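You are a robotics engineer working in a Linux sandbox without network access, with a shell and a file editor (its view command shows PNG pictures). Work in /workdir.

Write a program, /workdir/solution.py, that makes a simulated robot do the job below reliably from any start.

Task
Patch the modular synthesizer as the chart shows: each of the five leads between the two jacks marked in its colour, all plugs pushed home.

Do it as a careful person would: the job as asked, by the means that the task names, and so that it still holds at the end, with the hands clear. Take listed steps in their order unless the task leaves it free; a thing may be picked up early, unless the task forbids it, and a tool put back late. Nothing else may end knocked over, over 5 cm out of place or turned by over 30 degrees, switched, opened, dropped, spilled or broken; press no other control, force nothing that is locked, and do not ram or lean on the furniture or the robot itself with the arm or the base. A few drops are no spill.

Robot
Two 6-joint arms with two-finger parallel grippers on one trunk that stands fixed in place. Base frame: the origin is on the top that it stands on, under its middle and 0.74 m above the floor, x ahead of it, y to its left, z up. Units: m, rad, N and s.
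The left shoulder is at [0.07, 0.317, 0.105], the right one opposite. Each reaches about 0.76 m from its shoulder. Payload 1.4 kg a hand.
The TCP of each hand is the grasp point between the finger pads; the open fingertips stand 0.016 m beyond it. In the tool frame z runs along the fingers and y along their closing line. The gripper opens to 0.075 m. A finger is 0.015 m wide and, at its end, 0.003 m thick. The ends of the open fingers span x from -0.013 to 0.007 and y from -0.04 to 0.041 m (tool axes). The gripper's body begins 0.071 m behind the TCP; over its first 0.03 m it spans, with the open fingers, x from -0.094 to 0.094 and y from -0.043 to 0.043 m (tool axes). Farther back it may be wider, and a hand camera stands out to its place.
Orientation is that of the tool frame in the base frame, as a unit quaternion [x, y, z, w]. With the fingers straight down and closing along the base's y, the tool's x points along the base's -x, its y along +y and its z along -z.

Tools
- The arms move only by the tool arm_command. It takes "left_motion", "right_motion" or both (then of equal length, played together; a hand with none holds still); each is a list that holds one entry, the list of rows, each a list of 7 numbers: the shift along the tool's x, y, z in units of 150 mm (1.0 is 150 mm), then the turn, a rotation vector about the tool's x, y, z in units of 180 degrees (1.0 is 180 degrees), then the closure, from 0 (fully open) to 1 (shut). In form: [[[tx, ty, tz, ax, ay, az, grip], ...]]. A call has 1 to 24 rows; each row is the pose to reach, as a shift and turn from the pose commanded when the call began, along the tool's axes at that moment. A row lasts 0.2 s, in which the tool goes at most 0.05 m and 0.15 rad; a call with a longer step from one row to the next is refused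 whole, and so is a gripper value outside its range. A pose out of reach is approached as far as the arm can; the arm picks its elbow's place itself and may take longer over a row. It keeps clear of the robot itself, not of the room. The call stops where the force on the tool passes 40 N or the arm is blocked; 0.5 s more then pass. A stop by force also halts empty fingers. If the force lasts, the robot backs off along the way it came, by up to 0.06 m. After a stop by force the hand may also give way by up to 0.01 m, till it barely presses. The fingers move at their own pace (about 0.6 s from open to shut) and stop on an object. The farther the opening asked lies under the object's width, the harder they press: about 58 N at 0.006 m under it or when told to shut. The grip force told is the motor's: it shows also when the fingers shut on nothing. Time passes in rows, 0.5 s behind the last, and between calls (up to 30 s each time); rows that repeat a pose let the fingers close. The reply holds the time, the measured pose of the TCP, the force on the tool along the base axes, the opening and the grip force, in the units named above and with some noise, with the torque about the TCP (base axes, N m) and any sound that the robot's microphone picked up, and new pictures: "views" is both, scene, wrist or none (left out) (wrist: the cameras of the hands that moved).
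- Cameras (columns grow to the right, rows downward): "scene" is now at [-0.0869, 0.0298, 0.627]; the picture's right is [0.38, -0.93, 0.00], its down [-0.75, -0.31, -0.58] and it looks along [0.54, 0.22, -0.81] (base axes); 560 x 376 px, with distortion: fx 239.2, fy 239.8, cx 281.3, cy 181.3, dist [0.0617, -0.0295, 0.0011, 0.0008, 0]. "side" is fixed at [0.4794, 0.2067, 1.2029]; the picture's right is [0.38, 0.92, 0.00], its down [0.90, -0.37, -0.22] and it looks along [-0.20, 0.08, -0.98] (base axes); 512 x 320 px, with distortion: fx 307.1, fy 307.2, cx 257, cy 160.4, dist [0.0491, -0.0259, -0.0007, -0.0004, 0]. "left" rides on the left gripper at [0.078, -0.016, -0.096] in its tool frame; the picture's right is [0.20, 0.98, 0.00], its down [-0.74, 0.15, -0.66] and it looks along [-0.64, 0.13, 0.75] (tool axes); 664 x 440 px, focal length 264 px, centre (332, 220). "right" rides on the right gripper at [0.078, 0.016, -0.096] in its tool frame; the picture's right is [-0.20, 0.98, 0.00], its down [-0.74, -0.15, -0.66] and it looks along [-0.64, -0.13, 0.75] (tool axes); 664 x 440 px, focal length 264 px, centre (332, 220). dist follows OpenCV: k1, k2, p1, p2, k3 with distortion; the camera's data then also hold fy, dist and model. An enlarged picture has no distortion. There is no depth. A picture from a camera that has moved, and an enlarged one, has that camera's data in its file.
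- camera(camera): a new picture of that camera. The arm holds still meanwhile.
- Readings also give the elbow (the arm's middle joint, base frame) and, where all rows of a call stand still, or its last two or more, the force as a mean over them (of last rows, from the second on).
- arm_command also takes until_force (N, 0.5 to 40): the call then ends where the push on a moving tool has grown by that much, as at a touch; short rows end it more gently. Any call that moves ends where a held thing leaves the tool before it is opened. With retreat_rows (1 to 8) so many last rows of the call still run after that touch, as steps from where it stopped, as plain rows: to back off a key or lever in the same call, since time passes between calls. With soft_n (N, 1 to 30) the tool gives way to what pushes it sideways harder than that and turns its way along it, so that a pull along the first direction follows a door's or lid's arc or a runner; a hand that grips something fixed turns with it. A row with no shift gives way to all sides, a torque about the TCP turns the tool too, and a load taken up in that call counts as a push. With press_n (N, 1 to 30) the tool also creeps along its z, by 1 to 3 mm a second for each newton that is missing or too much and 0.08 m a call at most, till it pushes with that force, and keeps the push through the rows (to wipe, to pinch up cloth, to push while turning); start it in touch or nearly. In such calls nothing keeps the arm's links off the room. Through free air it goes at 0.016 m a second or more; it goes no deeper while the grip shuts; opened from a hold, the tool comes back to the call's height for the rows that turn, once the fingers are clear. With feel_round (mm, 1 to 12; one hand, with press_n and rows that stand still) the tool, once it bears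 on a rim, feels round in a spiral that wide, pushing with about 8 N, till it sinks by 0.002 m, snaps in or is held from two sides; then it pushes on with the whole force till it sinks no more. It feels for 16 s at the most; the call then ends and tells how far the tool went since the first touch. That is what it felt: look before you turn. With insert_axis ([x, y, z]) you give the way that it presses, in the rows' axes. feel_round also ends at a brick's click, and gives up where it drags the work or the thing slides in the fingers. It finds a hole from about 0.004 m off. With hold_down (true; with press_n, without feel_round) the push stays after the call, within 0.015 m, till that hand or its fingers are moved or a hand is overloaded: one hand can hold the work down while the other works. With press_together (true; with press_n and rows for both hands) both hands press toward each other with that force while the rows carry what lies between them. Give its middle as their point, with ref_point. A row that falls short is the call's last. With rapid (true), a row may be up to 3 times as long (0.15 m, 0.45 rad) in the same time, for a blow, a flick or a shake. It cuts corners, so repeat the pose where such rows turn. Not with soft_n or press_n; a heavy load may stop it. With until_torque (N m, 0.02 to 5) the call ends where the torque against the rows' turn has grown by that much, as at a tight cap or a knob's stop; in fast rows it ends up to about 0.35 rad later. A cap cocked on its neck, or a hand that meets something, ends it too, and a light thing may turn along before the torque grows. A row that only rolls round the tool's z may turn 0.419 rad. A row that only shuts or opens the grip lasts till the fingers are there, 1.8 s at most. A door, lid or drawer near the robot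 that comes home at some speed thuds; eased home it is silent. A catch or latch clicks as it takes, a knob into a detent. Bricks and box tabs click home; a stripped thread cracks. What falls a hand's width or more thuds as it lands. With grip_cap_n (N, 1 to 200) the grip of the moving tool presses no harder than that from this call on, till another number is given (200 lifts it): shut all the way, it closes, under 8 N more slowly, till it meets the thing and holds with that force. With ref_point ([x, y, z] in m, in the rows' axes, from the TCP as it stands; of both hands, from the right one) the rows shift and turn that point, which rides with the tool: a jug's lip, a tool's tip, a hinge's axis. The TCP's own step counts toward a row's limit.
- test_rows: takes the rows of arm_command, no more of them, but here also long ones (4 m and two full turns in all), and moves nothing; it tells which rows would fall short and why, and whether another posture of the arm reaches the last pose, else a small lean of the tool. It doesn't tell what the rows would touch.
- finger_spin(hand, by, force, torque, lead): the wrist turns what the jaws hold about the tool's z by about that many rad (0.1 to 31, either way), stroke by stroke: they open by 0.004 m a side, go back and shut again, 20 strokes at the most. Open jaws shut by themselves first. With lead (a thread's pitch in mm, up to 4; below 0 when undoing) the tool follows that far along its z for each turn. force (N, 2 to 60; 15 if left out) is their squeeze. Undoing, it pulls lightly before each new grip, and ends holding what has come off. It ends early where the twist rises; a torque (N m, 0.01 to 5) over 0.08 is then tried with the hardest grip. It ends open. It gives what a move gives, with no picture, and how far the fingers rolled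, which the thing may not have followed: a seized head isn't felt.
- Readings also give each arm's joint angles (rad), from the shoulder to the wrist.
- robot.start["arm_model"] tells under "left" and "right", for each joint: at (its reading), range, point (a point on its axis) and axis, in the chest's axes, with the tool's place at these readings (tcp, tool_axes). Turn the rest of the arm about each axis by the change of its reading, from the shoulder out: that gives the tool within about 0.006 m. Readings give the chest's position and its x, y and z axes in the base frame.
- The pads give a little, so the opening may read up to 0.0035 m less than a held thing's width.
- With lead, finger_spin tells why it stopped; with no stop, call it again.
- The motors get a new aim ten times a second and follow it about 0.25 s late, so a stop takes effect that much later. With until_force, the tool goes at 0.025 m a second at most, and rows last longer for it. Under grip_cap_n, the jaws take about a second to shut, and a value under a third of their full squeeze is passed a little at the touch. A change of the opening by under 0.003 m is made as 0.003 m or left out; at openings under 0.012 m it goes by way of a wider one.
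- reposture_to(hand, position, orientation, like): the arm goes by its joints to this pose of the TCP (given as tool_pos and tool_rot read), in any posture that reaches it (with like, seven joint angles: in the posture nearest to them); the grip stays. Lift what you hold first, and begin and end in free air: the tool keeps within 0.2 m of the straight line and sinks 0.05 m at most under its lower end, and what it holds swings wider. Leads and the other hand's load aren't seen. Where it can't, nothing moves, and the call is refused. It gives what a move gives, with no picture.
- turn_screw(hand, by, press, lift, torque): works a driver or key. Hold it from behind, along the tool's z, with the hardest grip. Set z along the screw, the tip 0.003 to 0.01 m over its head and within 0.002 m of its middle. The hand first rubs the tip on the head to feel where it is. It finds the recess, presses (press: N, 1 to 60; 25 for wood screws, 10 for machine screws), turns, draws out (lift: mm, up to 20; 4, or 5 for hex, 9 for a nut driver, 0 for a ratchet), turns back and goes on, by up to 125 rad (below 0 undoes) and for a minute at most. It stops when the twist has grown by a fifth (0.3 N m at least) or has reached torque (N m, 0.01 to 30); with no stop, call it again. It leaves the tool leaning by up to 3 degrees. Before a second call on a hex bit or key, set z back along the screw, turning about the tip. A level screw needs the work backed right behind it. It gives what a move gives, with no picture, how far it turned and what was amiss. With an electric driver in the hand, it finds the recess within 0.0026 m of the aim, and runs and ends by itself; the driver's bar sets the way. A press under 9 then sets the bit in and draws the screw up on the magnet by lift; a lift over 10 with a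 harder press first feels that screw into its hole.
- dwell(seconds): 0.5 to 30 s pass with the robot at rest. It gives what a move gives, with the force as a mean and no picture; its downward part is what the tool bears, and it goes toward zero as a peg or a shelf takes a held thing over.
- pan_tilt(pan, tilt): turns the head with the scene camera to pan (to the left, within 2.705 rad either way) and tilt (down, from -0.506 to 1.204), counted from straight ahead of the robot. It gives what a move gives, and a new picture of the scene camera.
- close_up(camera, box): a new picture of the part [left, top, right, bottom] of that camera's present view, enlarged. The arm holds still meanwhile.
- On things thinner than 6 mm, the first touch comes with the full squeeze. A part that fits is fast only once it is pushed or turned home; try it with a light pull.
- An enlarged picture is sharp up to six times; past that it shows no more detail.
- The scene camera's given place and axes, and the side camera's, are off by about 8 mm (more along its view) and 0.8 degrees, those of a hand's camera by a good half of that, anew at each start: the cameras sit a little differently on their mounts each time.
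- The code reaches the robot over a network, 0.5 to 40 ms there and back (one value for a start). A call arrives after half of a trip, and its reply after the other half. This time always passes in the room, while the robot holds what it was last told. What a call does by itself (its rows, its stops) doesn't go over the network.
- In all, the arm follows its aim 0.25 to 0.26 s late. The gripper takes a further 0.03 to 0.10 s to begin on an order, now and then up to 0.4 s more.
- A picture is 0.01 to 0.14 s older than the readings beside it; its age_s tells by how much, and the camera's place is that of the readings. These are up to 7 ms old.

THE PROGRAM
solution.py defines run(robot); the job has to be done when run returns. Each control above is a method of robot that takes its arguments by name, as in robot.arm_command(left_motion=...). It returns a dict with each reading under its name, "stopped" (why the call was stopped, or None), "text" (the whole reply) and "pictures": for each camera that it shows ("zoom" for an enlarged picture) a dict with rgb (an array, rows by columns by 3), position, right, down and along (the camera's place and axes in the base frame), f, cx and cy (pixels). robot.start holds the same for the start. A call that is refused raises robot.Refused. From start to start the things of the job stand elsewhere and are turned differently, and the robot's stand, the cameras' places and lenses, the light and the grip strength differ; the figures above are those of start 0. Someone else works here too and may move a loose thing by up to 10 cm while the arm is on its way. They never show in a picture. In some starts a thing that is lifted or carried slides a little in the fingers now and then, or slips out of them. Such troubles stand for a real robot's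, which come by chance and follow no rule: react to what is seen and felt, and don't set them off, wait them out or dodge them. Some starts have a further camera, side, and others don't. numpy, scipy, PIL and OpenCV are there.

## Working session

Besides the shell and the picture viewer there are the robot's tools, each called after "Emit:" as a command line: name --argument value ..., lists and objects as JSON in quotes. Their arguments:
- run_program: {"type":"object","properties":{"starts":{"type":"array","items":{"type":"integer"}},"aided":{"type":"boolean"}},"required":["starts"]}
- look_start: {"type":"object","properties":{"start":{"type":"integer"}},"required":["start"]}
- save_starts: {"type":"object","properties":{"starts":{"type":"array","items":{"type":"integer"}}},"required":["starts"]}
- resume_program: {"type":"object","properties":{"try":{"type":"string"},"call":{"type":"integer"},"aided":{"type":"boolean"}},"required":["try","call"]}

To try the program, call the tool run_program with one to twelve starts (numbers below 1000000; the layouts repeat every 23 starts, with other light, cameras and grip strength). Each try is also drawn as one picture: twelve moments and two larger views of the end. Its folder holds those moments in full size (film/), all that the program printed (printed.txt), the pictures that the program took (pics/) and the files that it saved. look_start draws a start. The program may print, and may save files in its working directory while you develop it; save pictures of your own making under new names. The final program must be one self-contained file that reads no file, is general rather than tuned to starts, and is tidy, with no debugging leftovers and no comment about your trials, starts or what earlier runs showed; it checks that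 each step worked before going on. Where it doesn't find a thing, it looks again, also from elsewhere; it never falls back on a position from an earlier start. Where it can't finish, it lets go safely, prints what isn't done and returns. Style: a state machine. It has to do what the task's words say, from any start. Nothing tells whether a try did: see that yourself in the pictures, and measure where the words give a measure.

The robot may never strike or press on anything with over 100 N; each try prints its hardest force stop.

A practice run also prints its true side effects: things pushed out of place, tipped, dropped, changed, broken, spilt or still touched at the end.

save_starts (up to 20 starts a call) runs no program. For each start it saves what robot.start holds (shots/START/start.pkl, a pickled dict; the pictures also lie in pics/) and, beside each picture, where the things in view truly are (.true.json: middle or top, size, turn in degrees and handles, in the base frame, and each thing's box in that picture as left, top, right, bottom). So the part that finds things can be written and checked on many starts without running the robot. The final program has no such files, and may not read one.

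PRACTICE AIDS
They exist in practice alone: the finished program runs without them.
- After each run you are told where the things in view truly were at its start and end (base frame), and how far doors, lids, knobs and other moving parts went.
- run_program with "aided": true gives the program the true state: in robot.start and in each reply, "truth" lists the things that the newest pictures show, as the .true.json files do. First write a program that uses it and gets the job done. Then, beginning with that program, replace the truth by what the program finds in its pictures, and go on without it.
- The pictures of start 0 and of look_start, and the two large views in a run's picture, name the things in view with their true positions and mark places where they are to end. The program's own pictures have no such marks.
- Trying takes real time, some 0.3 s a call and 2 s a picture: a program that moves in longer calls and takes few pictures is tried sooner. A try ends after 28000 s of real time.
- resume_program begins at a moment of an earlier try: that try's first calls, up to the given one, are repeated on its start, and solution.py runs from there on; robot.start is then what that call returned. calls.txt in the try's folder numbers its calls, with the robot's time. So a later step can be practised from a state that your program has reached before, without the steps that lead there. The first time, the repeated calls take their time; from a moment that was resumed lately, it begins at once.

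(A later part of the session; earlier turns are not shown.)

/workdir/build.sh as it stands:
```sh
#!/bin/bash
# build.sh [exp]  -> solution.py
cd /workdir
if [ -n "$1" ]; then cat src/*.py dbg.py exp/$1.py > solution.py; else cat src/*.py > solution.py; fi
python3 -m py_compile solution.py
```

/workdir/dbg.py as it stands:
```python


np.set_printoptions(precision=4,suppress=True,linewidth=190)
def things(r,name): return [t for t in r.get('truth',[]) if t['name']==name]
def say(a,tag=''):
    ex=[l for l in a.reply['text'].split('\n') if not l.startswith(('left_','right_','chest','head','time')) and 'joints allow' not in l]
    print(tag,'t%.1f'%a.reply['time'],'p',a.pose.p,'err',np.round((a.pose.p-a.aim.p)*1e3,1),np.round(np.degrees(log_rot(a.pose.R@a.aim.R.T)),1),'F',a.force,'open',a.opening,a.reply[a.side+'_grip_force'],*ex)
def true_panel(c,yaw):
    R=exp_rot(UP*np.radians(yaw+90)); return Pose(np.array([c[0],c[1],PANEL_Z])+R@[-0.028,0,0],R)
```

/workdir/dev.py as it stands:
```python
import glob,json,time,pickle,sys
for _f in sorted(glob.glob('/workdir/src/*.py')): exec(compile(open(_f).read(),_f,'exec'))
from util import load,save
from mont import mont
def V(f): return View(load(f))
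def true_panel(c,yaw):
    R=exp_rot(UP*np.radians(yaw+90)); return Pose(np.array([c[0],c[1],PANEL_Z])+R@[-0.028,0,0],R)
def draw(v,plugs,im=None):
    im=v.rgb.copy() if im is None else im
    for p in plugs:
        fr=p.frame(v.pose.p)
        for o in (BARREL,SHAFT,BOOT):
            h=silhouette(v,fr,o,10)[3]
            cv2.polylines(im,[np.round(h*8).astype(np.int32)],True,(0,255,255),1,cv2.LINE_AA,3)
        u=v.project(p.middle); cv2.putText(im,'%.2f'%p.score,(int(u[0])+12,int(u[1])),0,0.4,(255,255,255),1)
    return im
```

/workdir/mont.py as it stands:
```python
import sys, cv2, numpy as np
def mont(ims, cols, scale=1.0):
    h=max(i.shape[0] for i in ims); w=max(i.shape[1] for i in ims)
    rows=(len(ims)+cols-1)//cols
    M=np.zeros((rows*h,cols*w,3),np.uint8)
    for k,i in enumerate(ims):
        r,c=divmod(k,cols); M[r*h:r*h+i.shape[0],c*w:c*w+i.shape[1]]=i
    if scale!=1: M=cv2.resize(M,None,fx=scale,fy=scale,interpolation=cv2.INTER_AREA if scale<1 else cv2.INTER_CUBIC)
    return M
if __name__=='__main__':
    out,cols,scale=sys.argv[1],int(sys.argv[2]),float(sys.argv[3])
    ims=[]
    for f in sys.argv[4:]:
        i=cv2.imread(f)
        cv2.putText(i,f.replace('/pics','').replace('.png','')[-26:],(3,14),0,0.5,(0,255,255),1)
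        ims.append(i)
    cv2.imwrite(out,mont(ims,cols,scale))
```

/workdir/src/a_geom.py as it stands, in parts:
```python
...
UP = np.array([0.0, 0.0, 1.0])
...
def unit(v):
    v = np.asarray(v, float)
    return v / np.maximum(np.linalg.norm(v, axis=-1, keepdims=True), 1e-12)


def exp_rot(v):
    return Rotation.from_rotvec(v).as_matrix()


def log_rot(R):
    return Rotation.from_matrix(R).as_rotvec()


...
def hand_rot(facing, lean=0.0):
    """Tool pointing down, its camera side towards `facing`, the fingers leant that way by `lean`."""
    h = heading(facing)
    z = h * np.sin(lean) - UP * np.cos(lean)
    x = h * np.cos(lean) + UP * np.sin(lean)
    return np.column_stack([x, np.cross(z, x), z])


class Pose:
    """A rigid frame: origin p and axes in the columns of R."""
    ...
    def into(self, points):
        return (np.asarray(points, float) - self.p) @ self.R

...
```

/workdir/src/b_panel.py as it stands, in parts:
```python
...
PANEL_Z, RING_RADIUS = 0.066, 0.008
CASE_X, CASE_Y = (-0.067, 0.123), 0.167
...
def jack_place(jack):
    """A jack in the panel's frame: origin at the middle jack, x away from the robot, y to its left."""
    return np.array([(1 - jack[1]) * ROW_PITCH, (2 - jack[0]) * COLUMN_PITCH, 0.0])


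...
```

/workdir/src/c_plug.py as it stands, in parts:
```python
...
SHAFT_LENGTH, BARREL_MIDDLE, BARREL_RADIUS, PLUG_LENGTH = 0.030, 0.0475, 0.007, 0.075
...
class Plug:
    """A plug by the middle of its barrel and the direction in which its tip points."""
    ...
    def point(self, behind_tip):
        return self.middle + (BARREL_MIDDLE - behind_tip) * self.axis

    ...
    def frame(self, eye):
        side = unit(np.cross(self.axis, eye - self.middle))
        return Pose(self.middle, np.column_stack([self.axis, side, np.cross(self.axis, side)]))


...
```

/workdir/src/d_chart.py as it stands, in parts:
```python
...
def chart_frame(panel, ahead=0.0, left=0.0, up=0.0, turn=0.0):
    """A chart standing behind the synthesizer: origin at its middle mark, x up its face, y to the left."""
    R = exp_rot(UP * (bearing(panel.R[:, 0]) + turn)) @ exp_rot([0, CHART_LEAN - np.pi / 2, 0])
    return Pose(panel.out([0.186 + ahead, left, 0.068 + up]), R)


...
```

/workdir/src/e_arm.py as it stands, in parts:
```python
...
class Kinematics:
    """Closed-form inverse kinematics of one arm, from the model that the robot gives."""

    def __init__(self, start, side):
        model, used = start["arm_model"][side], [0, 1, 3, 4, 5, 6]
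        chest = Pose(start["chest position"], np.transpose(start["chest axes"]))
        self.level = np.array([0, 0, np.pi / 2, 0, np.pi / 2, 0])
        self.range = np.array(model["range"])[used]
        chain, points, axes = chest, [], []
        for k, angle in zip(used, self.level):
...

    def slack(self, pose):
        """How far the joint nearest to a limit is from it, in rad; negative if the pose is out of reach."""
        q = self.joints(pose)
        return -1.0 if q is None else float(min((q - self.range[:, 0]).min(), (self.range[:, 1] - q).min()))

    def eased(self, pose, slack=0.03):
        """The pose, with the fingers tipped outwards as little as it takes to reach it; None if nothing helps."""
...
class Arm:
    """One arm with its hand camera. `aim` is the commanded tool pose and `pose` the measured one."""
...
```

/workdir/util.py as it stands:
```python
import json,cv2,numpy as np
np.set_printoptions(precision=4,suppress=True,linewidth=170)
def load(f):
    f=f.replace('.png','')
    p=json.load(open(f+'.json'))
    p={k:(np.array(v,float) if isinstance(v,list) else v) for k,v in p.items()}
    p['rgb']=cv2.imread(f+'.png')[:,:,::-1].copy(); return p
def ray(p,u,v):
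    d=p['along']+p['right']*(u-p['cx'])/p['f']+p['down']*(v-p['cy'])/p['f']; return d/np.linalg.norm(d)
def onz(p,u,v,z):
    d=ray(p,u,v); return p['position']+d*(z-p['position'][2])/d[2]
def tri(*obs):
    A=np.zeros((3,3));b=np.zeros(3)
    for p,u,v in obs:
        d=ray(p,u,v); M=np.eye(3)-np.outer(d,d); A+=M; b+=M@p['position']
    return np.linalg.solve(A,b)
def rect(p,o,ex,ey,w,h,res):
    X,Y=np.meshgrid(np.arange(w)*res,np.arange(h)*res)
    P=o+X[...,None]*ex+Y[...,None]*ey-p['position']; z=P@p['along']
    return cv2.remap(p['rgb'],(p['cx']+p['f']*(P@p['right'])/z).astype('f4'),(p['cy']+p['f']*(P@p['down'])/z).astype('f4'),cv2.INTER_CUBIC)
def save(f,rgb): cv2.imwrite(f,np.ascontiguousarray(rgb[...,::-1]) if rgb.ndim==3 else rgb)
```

View /workdir/v/a.png

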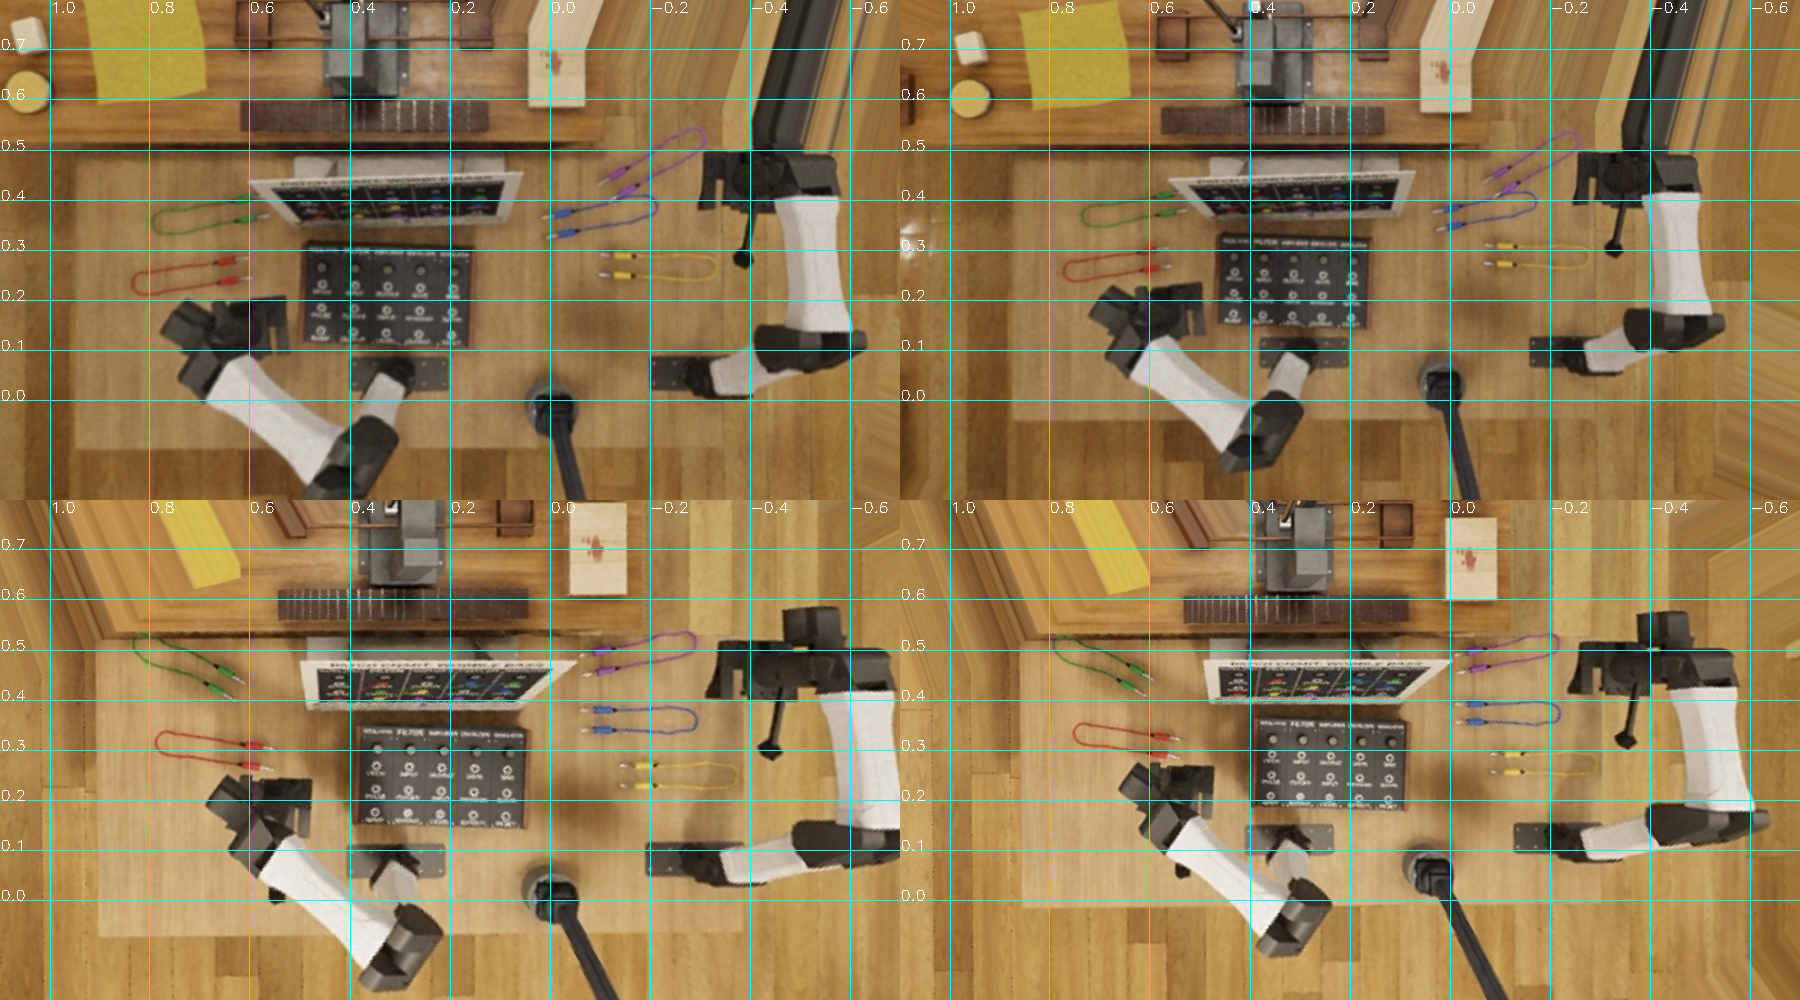

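```bash
cd /workdir
ls runs/009_start2/pics runs/010_start2/pics | head -40; python3 mont.py v/a.png 2 1.4 runs/012_start12/pics/006_left.png runs/011_start2/pics/073_left.png
```

```text
runs/009_start2/pics:
000_left.json
000_left.png
000_right.json
000_right.png
000_scene.json
000_scene.png
000_side.json
000_side.png
003_left.json
003_left.png
004_zoom.json
004_zoom.png
009_left.json
009_left.png
010_zoom.json
010_zoom.png
013_left.json
013_left.png
014_zoom.json
014_zoom.png

runs/010_start2/pics:
060_zoom.json
060_zoom.png
```

View /workdir/v/a.png

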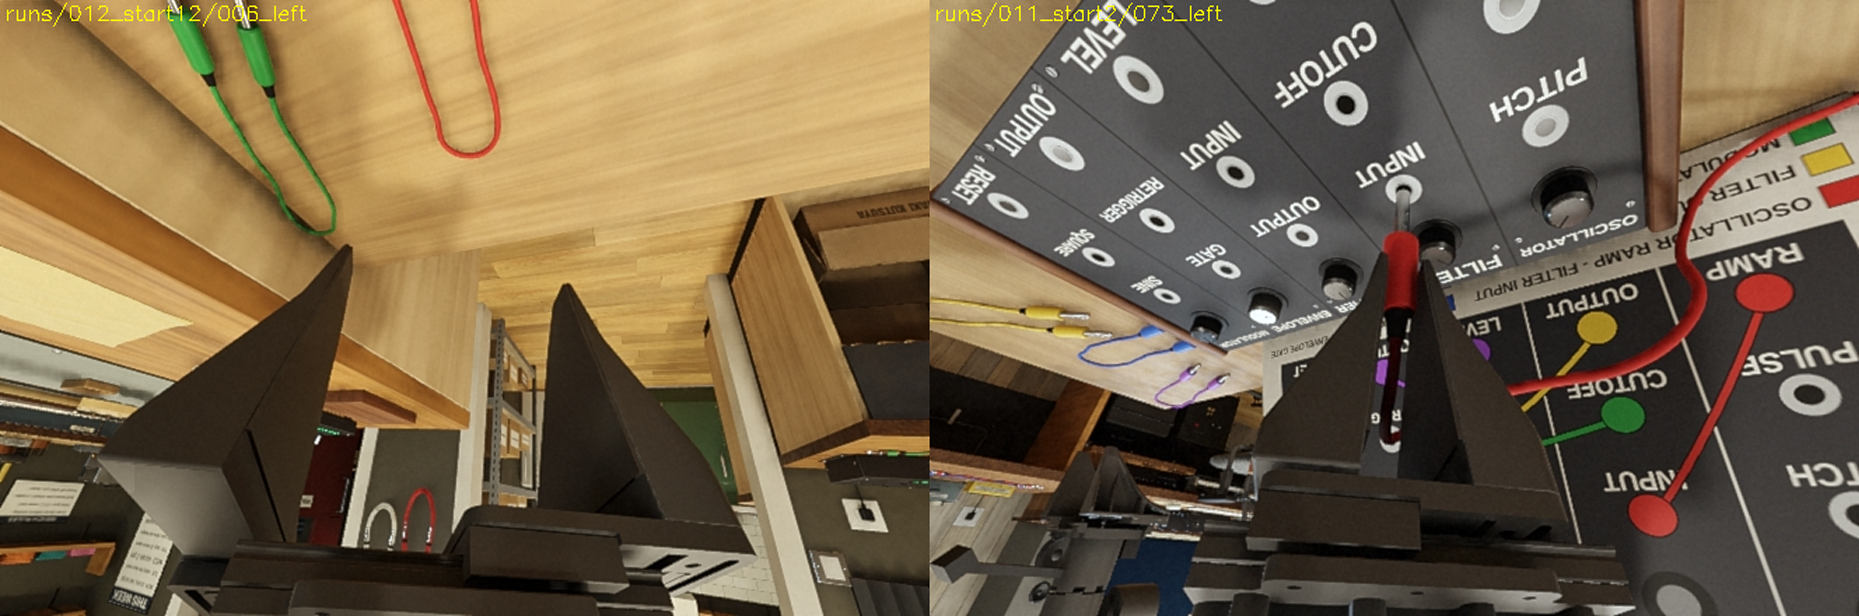

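```bash
cd /workdir && cat > t2.py <<'E'
exec(open('/workdir/dev.py').read())
np.set_printoptions(precision=3,suppress=True)
r=np.array([0.20,0.98,0]);d=np.array([-0.74,0.15,-0.66]);a=np.array([-0.64,0.13,0.75]);p=np.array([0.078,-0.016,-0.096])
def T(o,c,s):
    A=np.zeros((3,3));b=np.zeros(3)
    for (u,v),off in ((o,0),((c[0]-930,c[1]),s*0.031)):
        e=unit(a+r*(u/1.4-332)/264+d*(v/1.4-220)/264); M=np.eye(3)-np.outer(e,e); A+=M; b+=M@(p+[0,off,0])
    return np.linalg.solve(A,b)
print('tipL',T((350,247),(1385,253),-1),'tipR',T((566,285),(1425,262),1))
print('Lcorner',T((100,455),(1252,458),-1),'Rcorner',T((722,470),(1545,440),1),'Rcar',T((755,550),(1567,530),1))
print('Linner',T((238,462),(1362,468),-1))
E
python3 t2.py
```

```text
tipL [ 0.017 -0.038 -0.002] tipR [-0.001  0.042  0.023]
Lcorner [ 0.018 -0.058 -0.069] Rcorner [-0.     0.069 -0.05 ] Rcar [-0.008  0.074 -0.066]
Linner [ 0.015 -0.04  -0.067]
```

```bash
cd /workdir && python3 - <<'E'
s=open('src/e_arm.py').read()
s=s.replace('''    def slack(self, pose):''','''    def links(self, q):
        """The places of shoulder, elbow, the forearm's end and the wrist at these joint angles."""
        turn, *bends = (self.signs * (q - self.level))[:4]
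        points = [np.array([self.shoulder[0], 0, self.shoulder[1]])]
        for (x, z), angle in zip((self.upper, self.fore, (self.link, 0.0)), np.cumsum(bends)):
            c, s = np.cos(angle), np.sin(angle)
            points.append(points[-1] + [c * x + s * z, 0, c * z - s * x])
        return Pose(self.base, exp_rot(UP * turn)).out(points)

    def tool(self, q):
        a = self.signs * (q - self.level)
        R = exp_rot(UP * a[0]) @ Rotation.from_euler("YZX", [a[1:4].sum(), a[4], a[5]]).as_matrix() @ self.tool_R
        return Pose(self.links(q)[-1] - R @ self.wrist, R)

    def slack(self, pose):''')
s=s.replace('''"""Closed-form inverse kinematics of one arm''','''"""Closed-form kinematics of one arm''')
open('src/e_arm.py','w').write(s)
E
cat > src/f_room.py <<'E'


# ------------------------------------------------------------------ keeping clear of things

# The hand as spheres in the tool frame: a finger (x, z, radius) and the body (x, y, z, radius).
FINGER = np.array([(0.004, 0.013, 0.003), (-0.010, 0.013, 0.003), (0.003, -0.003, 0.005), (-0.016, -0.003, 0.005),
                   (0.001, -0.028, 0.009), (-0.030, -0.028, 0.009), (0.000, -0.056, 0.013), (-0.048, -0.054, 0.013),
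                   (-0.082, -0.072, 0.012)])
BODY = np.array([(x, y, -0.094, 0.023) for x in (-0.012, -0.070) for y in (-0.022, 0.022)]
                + [(-0.044, 0, -0.125, 0.042), (-0.044, 0, -0.166, 0.038)])
FINGERTIP = 0.016
TABLE_X, TABLE_Y = (-0.08, 0.52), (-0.38, 0.95)
BENCH = (np.array([0.508, -0.2, -1.0]), np.array([2.0, 2.0, 0.135]))
KNOB_ROW, CORD_ZONE = 0.078, 0.13


def box_distance(points, low, high):
    gap = np.maximum(low - points, points - high)
    return np.linalg.norm(np.maximum(gap, 0), axis=-1) + np.minimum(gap.max(axis=-1), 0)


def rod_distance(points, a, b):
    share = np.clip((points - a) @ (b - a) / max((b - a) @ (b - a), 1e-12), 0, 1)
    return np.linalg.norm(points - a - share[..., None] * (b - a), axis=-1)


def hand_spheres(arm, pose, opening):
    """Centres and radii of the spheres that cover a hand; the four at the fingertips come first."""
    fingers = [(x, side * (opening / 2 + r), z, r) for x, z, r in FINGER for side in (-1, 1)]
    camera = [(*arm.mount.p, 0.017), (*(arm.mount.p + BODY[-2, :3]) / 2, 0.012)]
    spheres = np.r_[fingers, BODY, camera]
    return pose.out(spheres[:, :3]), spheres[:, 3]


class Room:
    """Where the synthesizer, the chart and the seated plugs are, and how far the arms keep from them."""

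    def __init__(self, arms):
        self.arms = arms
        self.panel = self.chart = None
        self.seated = {}

    def level_at(self, point):
        """The height of what lies under a point."""
        x, y, _ = self.panel.into(point)
        return PANEL_Z if CASE_X[0] < x < CASE_X[1] and abs(y) < CASE_Y else 0.0

    def chart_distance(self, points):
        return box_distance(self.chart.into(points), [-0.3, -0.216, -0.2], [0.17, 0.216, 0.006])

    def case_distance(self, points):
        return box_distance(self.panel.into(points), [CASE_X[0], -CASE_Y, -1.0], [CASE_X[1], CASE_Y, 0.002])

    def cord_distance(self, points):
        """The distance to the space over the panel that the cords of seated plugs may fill."""
        if not self.seated:
            return np.ones(len(points))
        places = np.array([jack_place(jack) for jack in self.seated])
        return box_distance(self.panel.into(points), places.min(axis=0) - 0.06, places.max(axis=0) + [0.06, 0.06, CORD_ZONE])

    def distance(self, points, ignore=None):
        """The distance to the nearest thing that stands on the table or beside it."""
        distances = [box_distance(points, *BENCH), rod_distance(points, 0 * UP, UP) - 0.05]
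        if self.panel is not None:
            local = self.panel.into(points)
            knobs = box_distance(local, [KNOB_ROW - 0.011, -0.135, 0], [KNOB_ROW + 0.011, 0.135, 0.015])
            distances += [knobs, self.chart_distance(points)]
            distances += [rod_distance(local, jack_place(jack), jack_place(jack) + 0.045 * UP) - BARREL_RADIUS
                          for jack in self.seated if jack != ignore]
        return np.min(distances, axis=0)

    def clearance(self, arm, pose, opening, held=None, touching=False, ignore=None):
        """The least gap between the arm at this pose and anything else; negative if it can't take the pose.

        `held` is a plug in the tool frame. With `touching`, the fingertips may rest on the table or the panel.
        """
        q = arm.kin.joints(pose)
        if q is None or arm.kin.slack(pose) < 0.02:
            return -1.0
        shoulder, elbow, fore, _ = arm.kin.links(q)
        points, radii = hand_spheres(arm, pose, opening)
        gaps = [rod_distance(points, arm.kin.base, shoulder) - radii - 0.045,
                rod_distance(points, shoulder, elbow) - radii - 0.035]
        points, radii = np.r_[points, np.linspace(fore, elbow, 5)], np.r_[radii, np.full(5, 0.036)]
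        if held is not None:
            points = np.r_[points, pose.out([held.tip, held.middle, held.point(PLUG_LENGTH)])]
            radii = np.r_[radii, 0.003, BARREL_RADIUS, 0.003]
        ground = points[:, 2] if self.panel is None else np.minimum(points[:, 2], self.case_distance(points))
        if touching:
            level = self.level_at(pose.p)
            ground[:8] = 1.0 if level else self.case_distance(points[:8])
        gaps += [ground - radii, self.distance(points, ignore) - radii]
        for other in self.arms:
            if other is not arm:
                joints = [*other.kin.links(other.kin.joints(other.aim)), other.aim.p]
                gaps += [rod_distance(points, a, b) - radii - 0.08 for a, b in zip(joints, joints[1:])]
        return float(min(gap.min() for gap in gaps))

    def route(self, arm, goal, held=None):
        """Poses that lead from the arm's aim to the goal with the most room, and the least gap on the way."""
        kin, start = arm.kin, arm.kin.eased(arm.aim, 0.0) or arm.aim

        def raised(pose, height, reach):
            offset = (pose.p - kin.base) * [1, 1, 0]
            p = kin.base + unit(offset) * np.clip(np.linalg.norm(offset), 0.2 * (reach < 1), reach)
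            return kin.eased(Pose(p + UP * max(height, pose.p[2]), pose.R), 0.05)

        def sweep(corners):
            joints = [kin.joints(pose) for pose in corners]
            path = []
            for a, b in zip(joints, joints[1:]):
                n = int(np.abs((b - a) * [3, 3, 3, 2, 2, 1]).max() / 0.2) + 1
                path += [kin.tool(a + (b - a) * k / n) for k in range(1, n + 1)]
            return path[:-1] + [goal]

        options = [[]]
        for height in (0.11, 0.16, 0.21, 0.27):
            first, last = raised(start, height, 1.0), raised(goal, height, 1.0)
            options += [[first, last], [first, raised(start, height, 0.27), raised(goal, height, 0.27), last]]
        best = (np.inf, None, -1.0)
        for vias in options:
            if all(via is not None for via in vias):
                path = sweep([start, *vias, goal])
                cost, least = 0.0, np.inf
                for before, pose in zip([start] + path, path):
                    points, radii = hand_spheres(arm, pose, arm.jaws)
                    swept = np.linalg.norm(points - hand_spheres(arm, before, arm.jaws)[0], axis=1)
                    gap = self.clearance(arm, pose, arm.jaws, held)
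                    among_cords = np.clip(1 - (self.cord_distance(points) - radii) / 0.02, 0, 2)
                    cost += swept.max() * (1 + 600 * max(0.025 - gap, 0)) + 6 * (swept * among_cords).max()
                    least = min(least, gap)
                    if cost > best[0]:
                        break
                else:
                    best = (cost, path, least)
        return best[1:]
E
python3 - <<'E'
exec(open('/workdir/dev.py').read())
st=pickle.load(open('/workdir/shots/0/start.pkl','rb'))
class Rb: start=st
L=Arm(Rb,'left'); R=Arm(Rb,'right')
for a in (L,R):
    q=a.kin.joints(a.pose); T=a.kin.tool(q); print(q,st[a.side+'_joint angles'],T.p-a.pose.p,log_rot(T.R.T@a.pose.R),a.kin.links(q)[1],st[a.side+'_elbow'])
P=Pose([0.3,0.4,0.1],exp_rot([0.2,0.1,0])@hand_rot(2.0,-0.3)); T=L.kin.tool(L.kin.joints(P)); print(T.p-P.p,log_rot(T.R.T@P.R))
room=Room([L,R]); room.panel=true_panel([0.23,0.317],-92); room.chart=chart_frame(room.panel,0.01)
b=np.radians(14); held=Plug('red',[-0.003,0.003,0.018],[np.sin(b),0,np.cos(b)])
for c,yaw in (([0.224,0.317],-92),([0.224,0.198],-90)):
  room.panel=true_panel(c,yaw); room.chart=chart_frame(room.panel,0.01)
  for j in [(0,2),(1,2),(2,2),(3,2),(2,1),(1,1),(4,1),(4,0),(1,0)]:
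    out=[]
    for f in range(0,360,15):
        Rr=hand_rot(np.radians(f),-b)
        cs=[room.clearance(L,Pose(room.panel.out(jack_place(j)+UP*h)-Rr@held.tip,Rr),0.014) for h in (0.015,-0.03)]
        out.append('%3d'%(min(cs)*1000) if min(cs)>-0.5 else '  .')
    print(j,' '.join(out))
t=time.time(); L.jaws=0.03; room.seated={(1,1):'g'}; path,least=room.route(L,Pose([0.25,0.0,0.09],hand_rot(np.pi/2,0))); print(len(path),least,time.time()-t)
for p in path[::4]: print(p.p.round(3),p.R[:,2].round(2))
E
```

```text
[-1.0234  0.0085  1.8073  1.3152  1.5725 -1.0234] [-1.023, 0.009, 0.0, 1.806, 1.316, 1.574, -1.025] [ 0. -0.  0.] [-0.  0. -0.] [0.0715 0.3191 0.3689] [0.072, 0.319, 0.3689]
[ 0.0074  0.4622  1.2853  1.4239  1.5649 -0.0068] [0.007, 0.463, 0.0, 1.286, 1.422, 1.566, -0.005] [-0.  0.  0.] [ 0.  0. -0.] [ 0.1976 -0.2989  0.3412] [0.198, -0.2989, 0.341]
[0. 0. 0.] [ 0.  0. -0.]
(0, 2)   .   .   .   .   .   .   .   .   .   .  15  15  15  15  15  15  15  15  15  15  15  15  15   .
(1, 2)   .   .   .   .   .   .   .   .   .   .   .  15  15   1  -9   0  15  15  15  15   .   .   .   .
(2, 2)   .   .   .   .   .   .   .   .   .   .   .  -8 -23 -11   6   5   .   .   .   .   .   .   .   .
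(3, 2)   .   .   .   .   .   .   .   .   5 -16 -18   0  10   9   .   .   .   .   .   .   .   .   .   .
(2, 1)   .   .   .   .   .   .   .   .  15  15  15   3  -2  10  15  15  15  15   .   .   .   .   .   .
(1, 1)   .   .   .   .   .   .   .   .   .  15  15  15  15  12  15  15  15  15  15  15  15   .   .   .
(4, 1)   .   .   .   .  15  15  15  15  15  15  15  15  15  15  15  15   .   .   .   .   .   .   .   .
(4, 0)   .   .   .  10  11  12  14  14  13  13  14  15  15  13  11  10   9   .   .   .   .   .   .   .
(1, 0)   .   .   .   .   .   .   .  14  13  13  14  15  15  13  11  10   9   9   8   6   6   .   .   .
(0, 2)   .   .   .   .   .   .   .   .   .   .   .  -6 -22 -13   7   5   .   .   .   .   .   .   .   .
(1, 2)   .   .   .   .   .   .   .   .   7 -13 -19  -1  11  10   .   .   .   .   .   .   .   .   .   .
(2, 2)   .   .   .   .  15  15  15   9  -2   5  15  15  15  15  15   .   .   .   .   .   .   .   .   .
(3, 2)   .   .  15  15  15  15  15  15  15  15  15  15  15  15  15   .   .   .   .   .   .   .   .   .
(2, 1)   .   .   .   .  15  15  15  15  15  15  15  15  15  15  15  15   .   .   .   .   .   .   .   .
(1, 1)   .   .   .   .   .   .  15  15  15  13   0   6  15  15  15  15  15   .   .   .   .   .   .   .
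(4, 1)   .  15  15  15  15  15  15  15  15  15  15  15  15  15  15  15   .   .   .   .   .   .   .   .
(4, 0)   .   .  10  10  11  12  13  14  13  13  14  15  15  13  11  10   .   .   .   .   .   .   .   .
(1, 0)   .   .   .   .   .  12  13  14  13  13  14  15  15  13  11  10   9   9   .   .   .   .   .   .
47 0.02546049894151541 0.20405125617980957
[0.161 0.539 0.148] [ 0.03  0.05 -1.  ]
[0.16  0.537 0.21 ] [ 0.1   0.17 -0.98]
[0.22  0.502 0.21 ] [ 0.14  0.14 -0.98]
[0.27  0.453 0.21 ] [ 0.17  0.09 -0.98]
[0.304 0.392 0.21 ] [ 0.19  0.05 -0.98]
[0.321 0.323 0.21 ] [ 0.2  -0.01 -0.98]
[0.319 0.251 0.21 ] [ 0.19 -0.06 -0.98]
[0.298 0.182 0.21 ] [ 0.17 -0.11 -0.98]
[0.259 0.121 0.21 ] [ 0.14 -0.15 -0.98]
[0.204 0.072 0.21 ] [ 0.1  -0.18 -0.98]
[0.235 0.023 0.212] [ 0.12 -0.21 -0.97]
[ 0.253 -0.005  0.15 ] [ 0.06 -0.11 -0.99]
```

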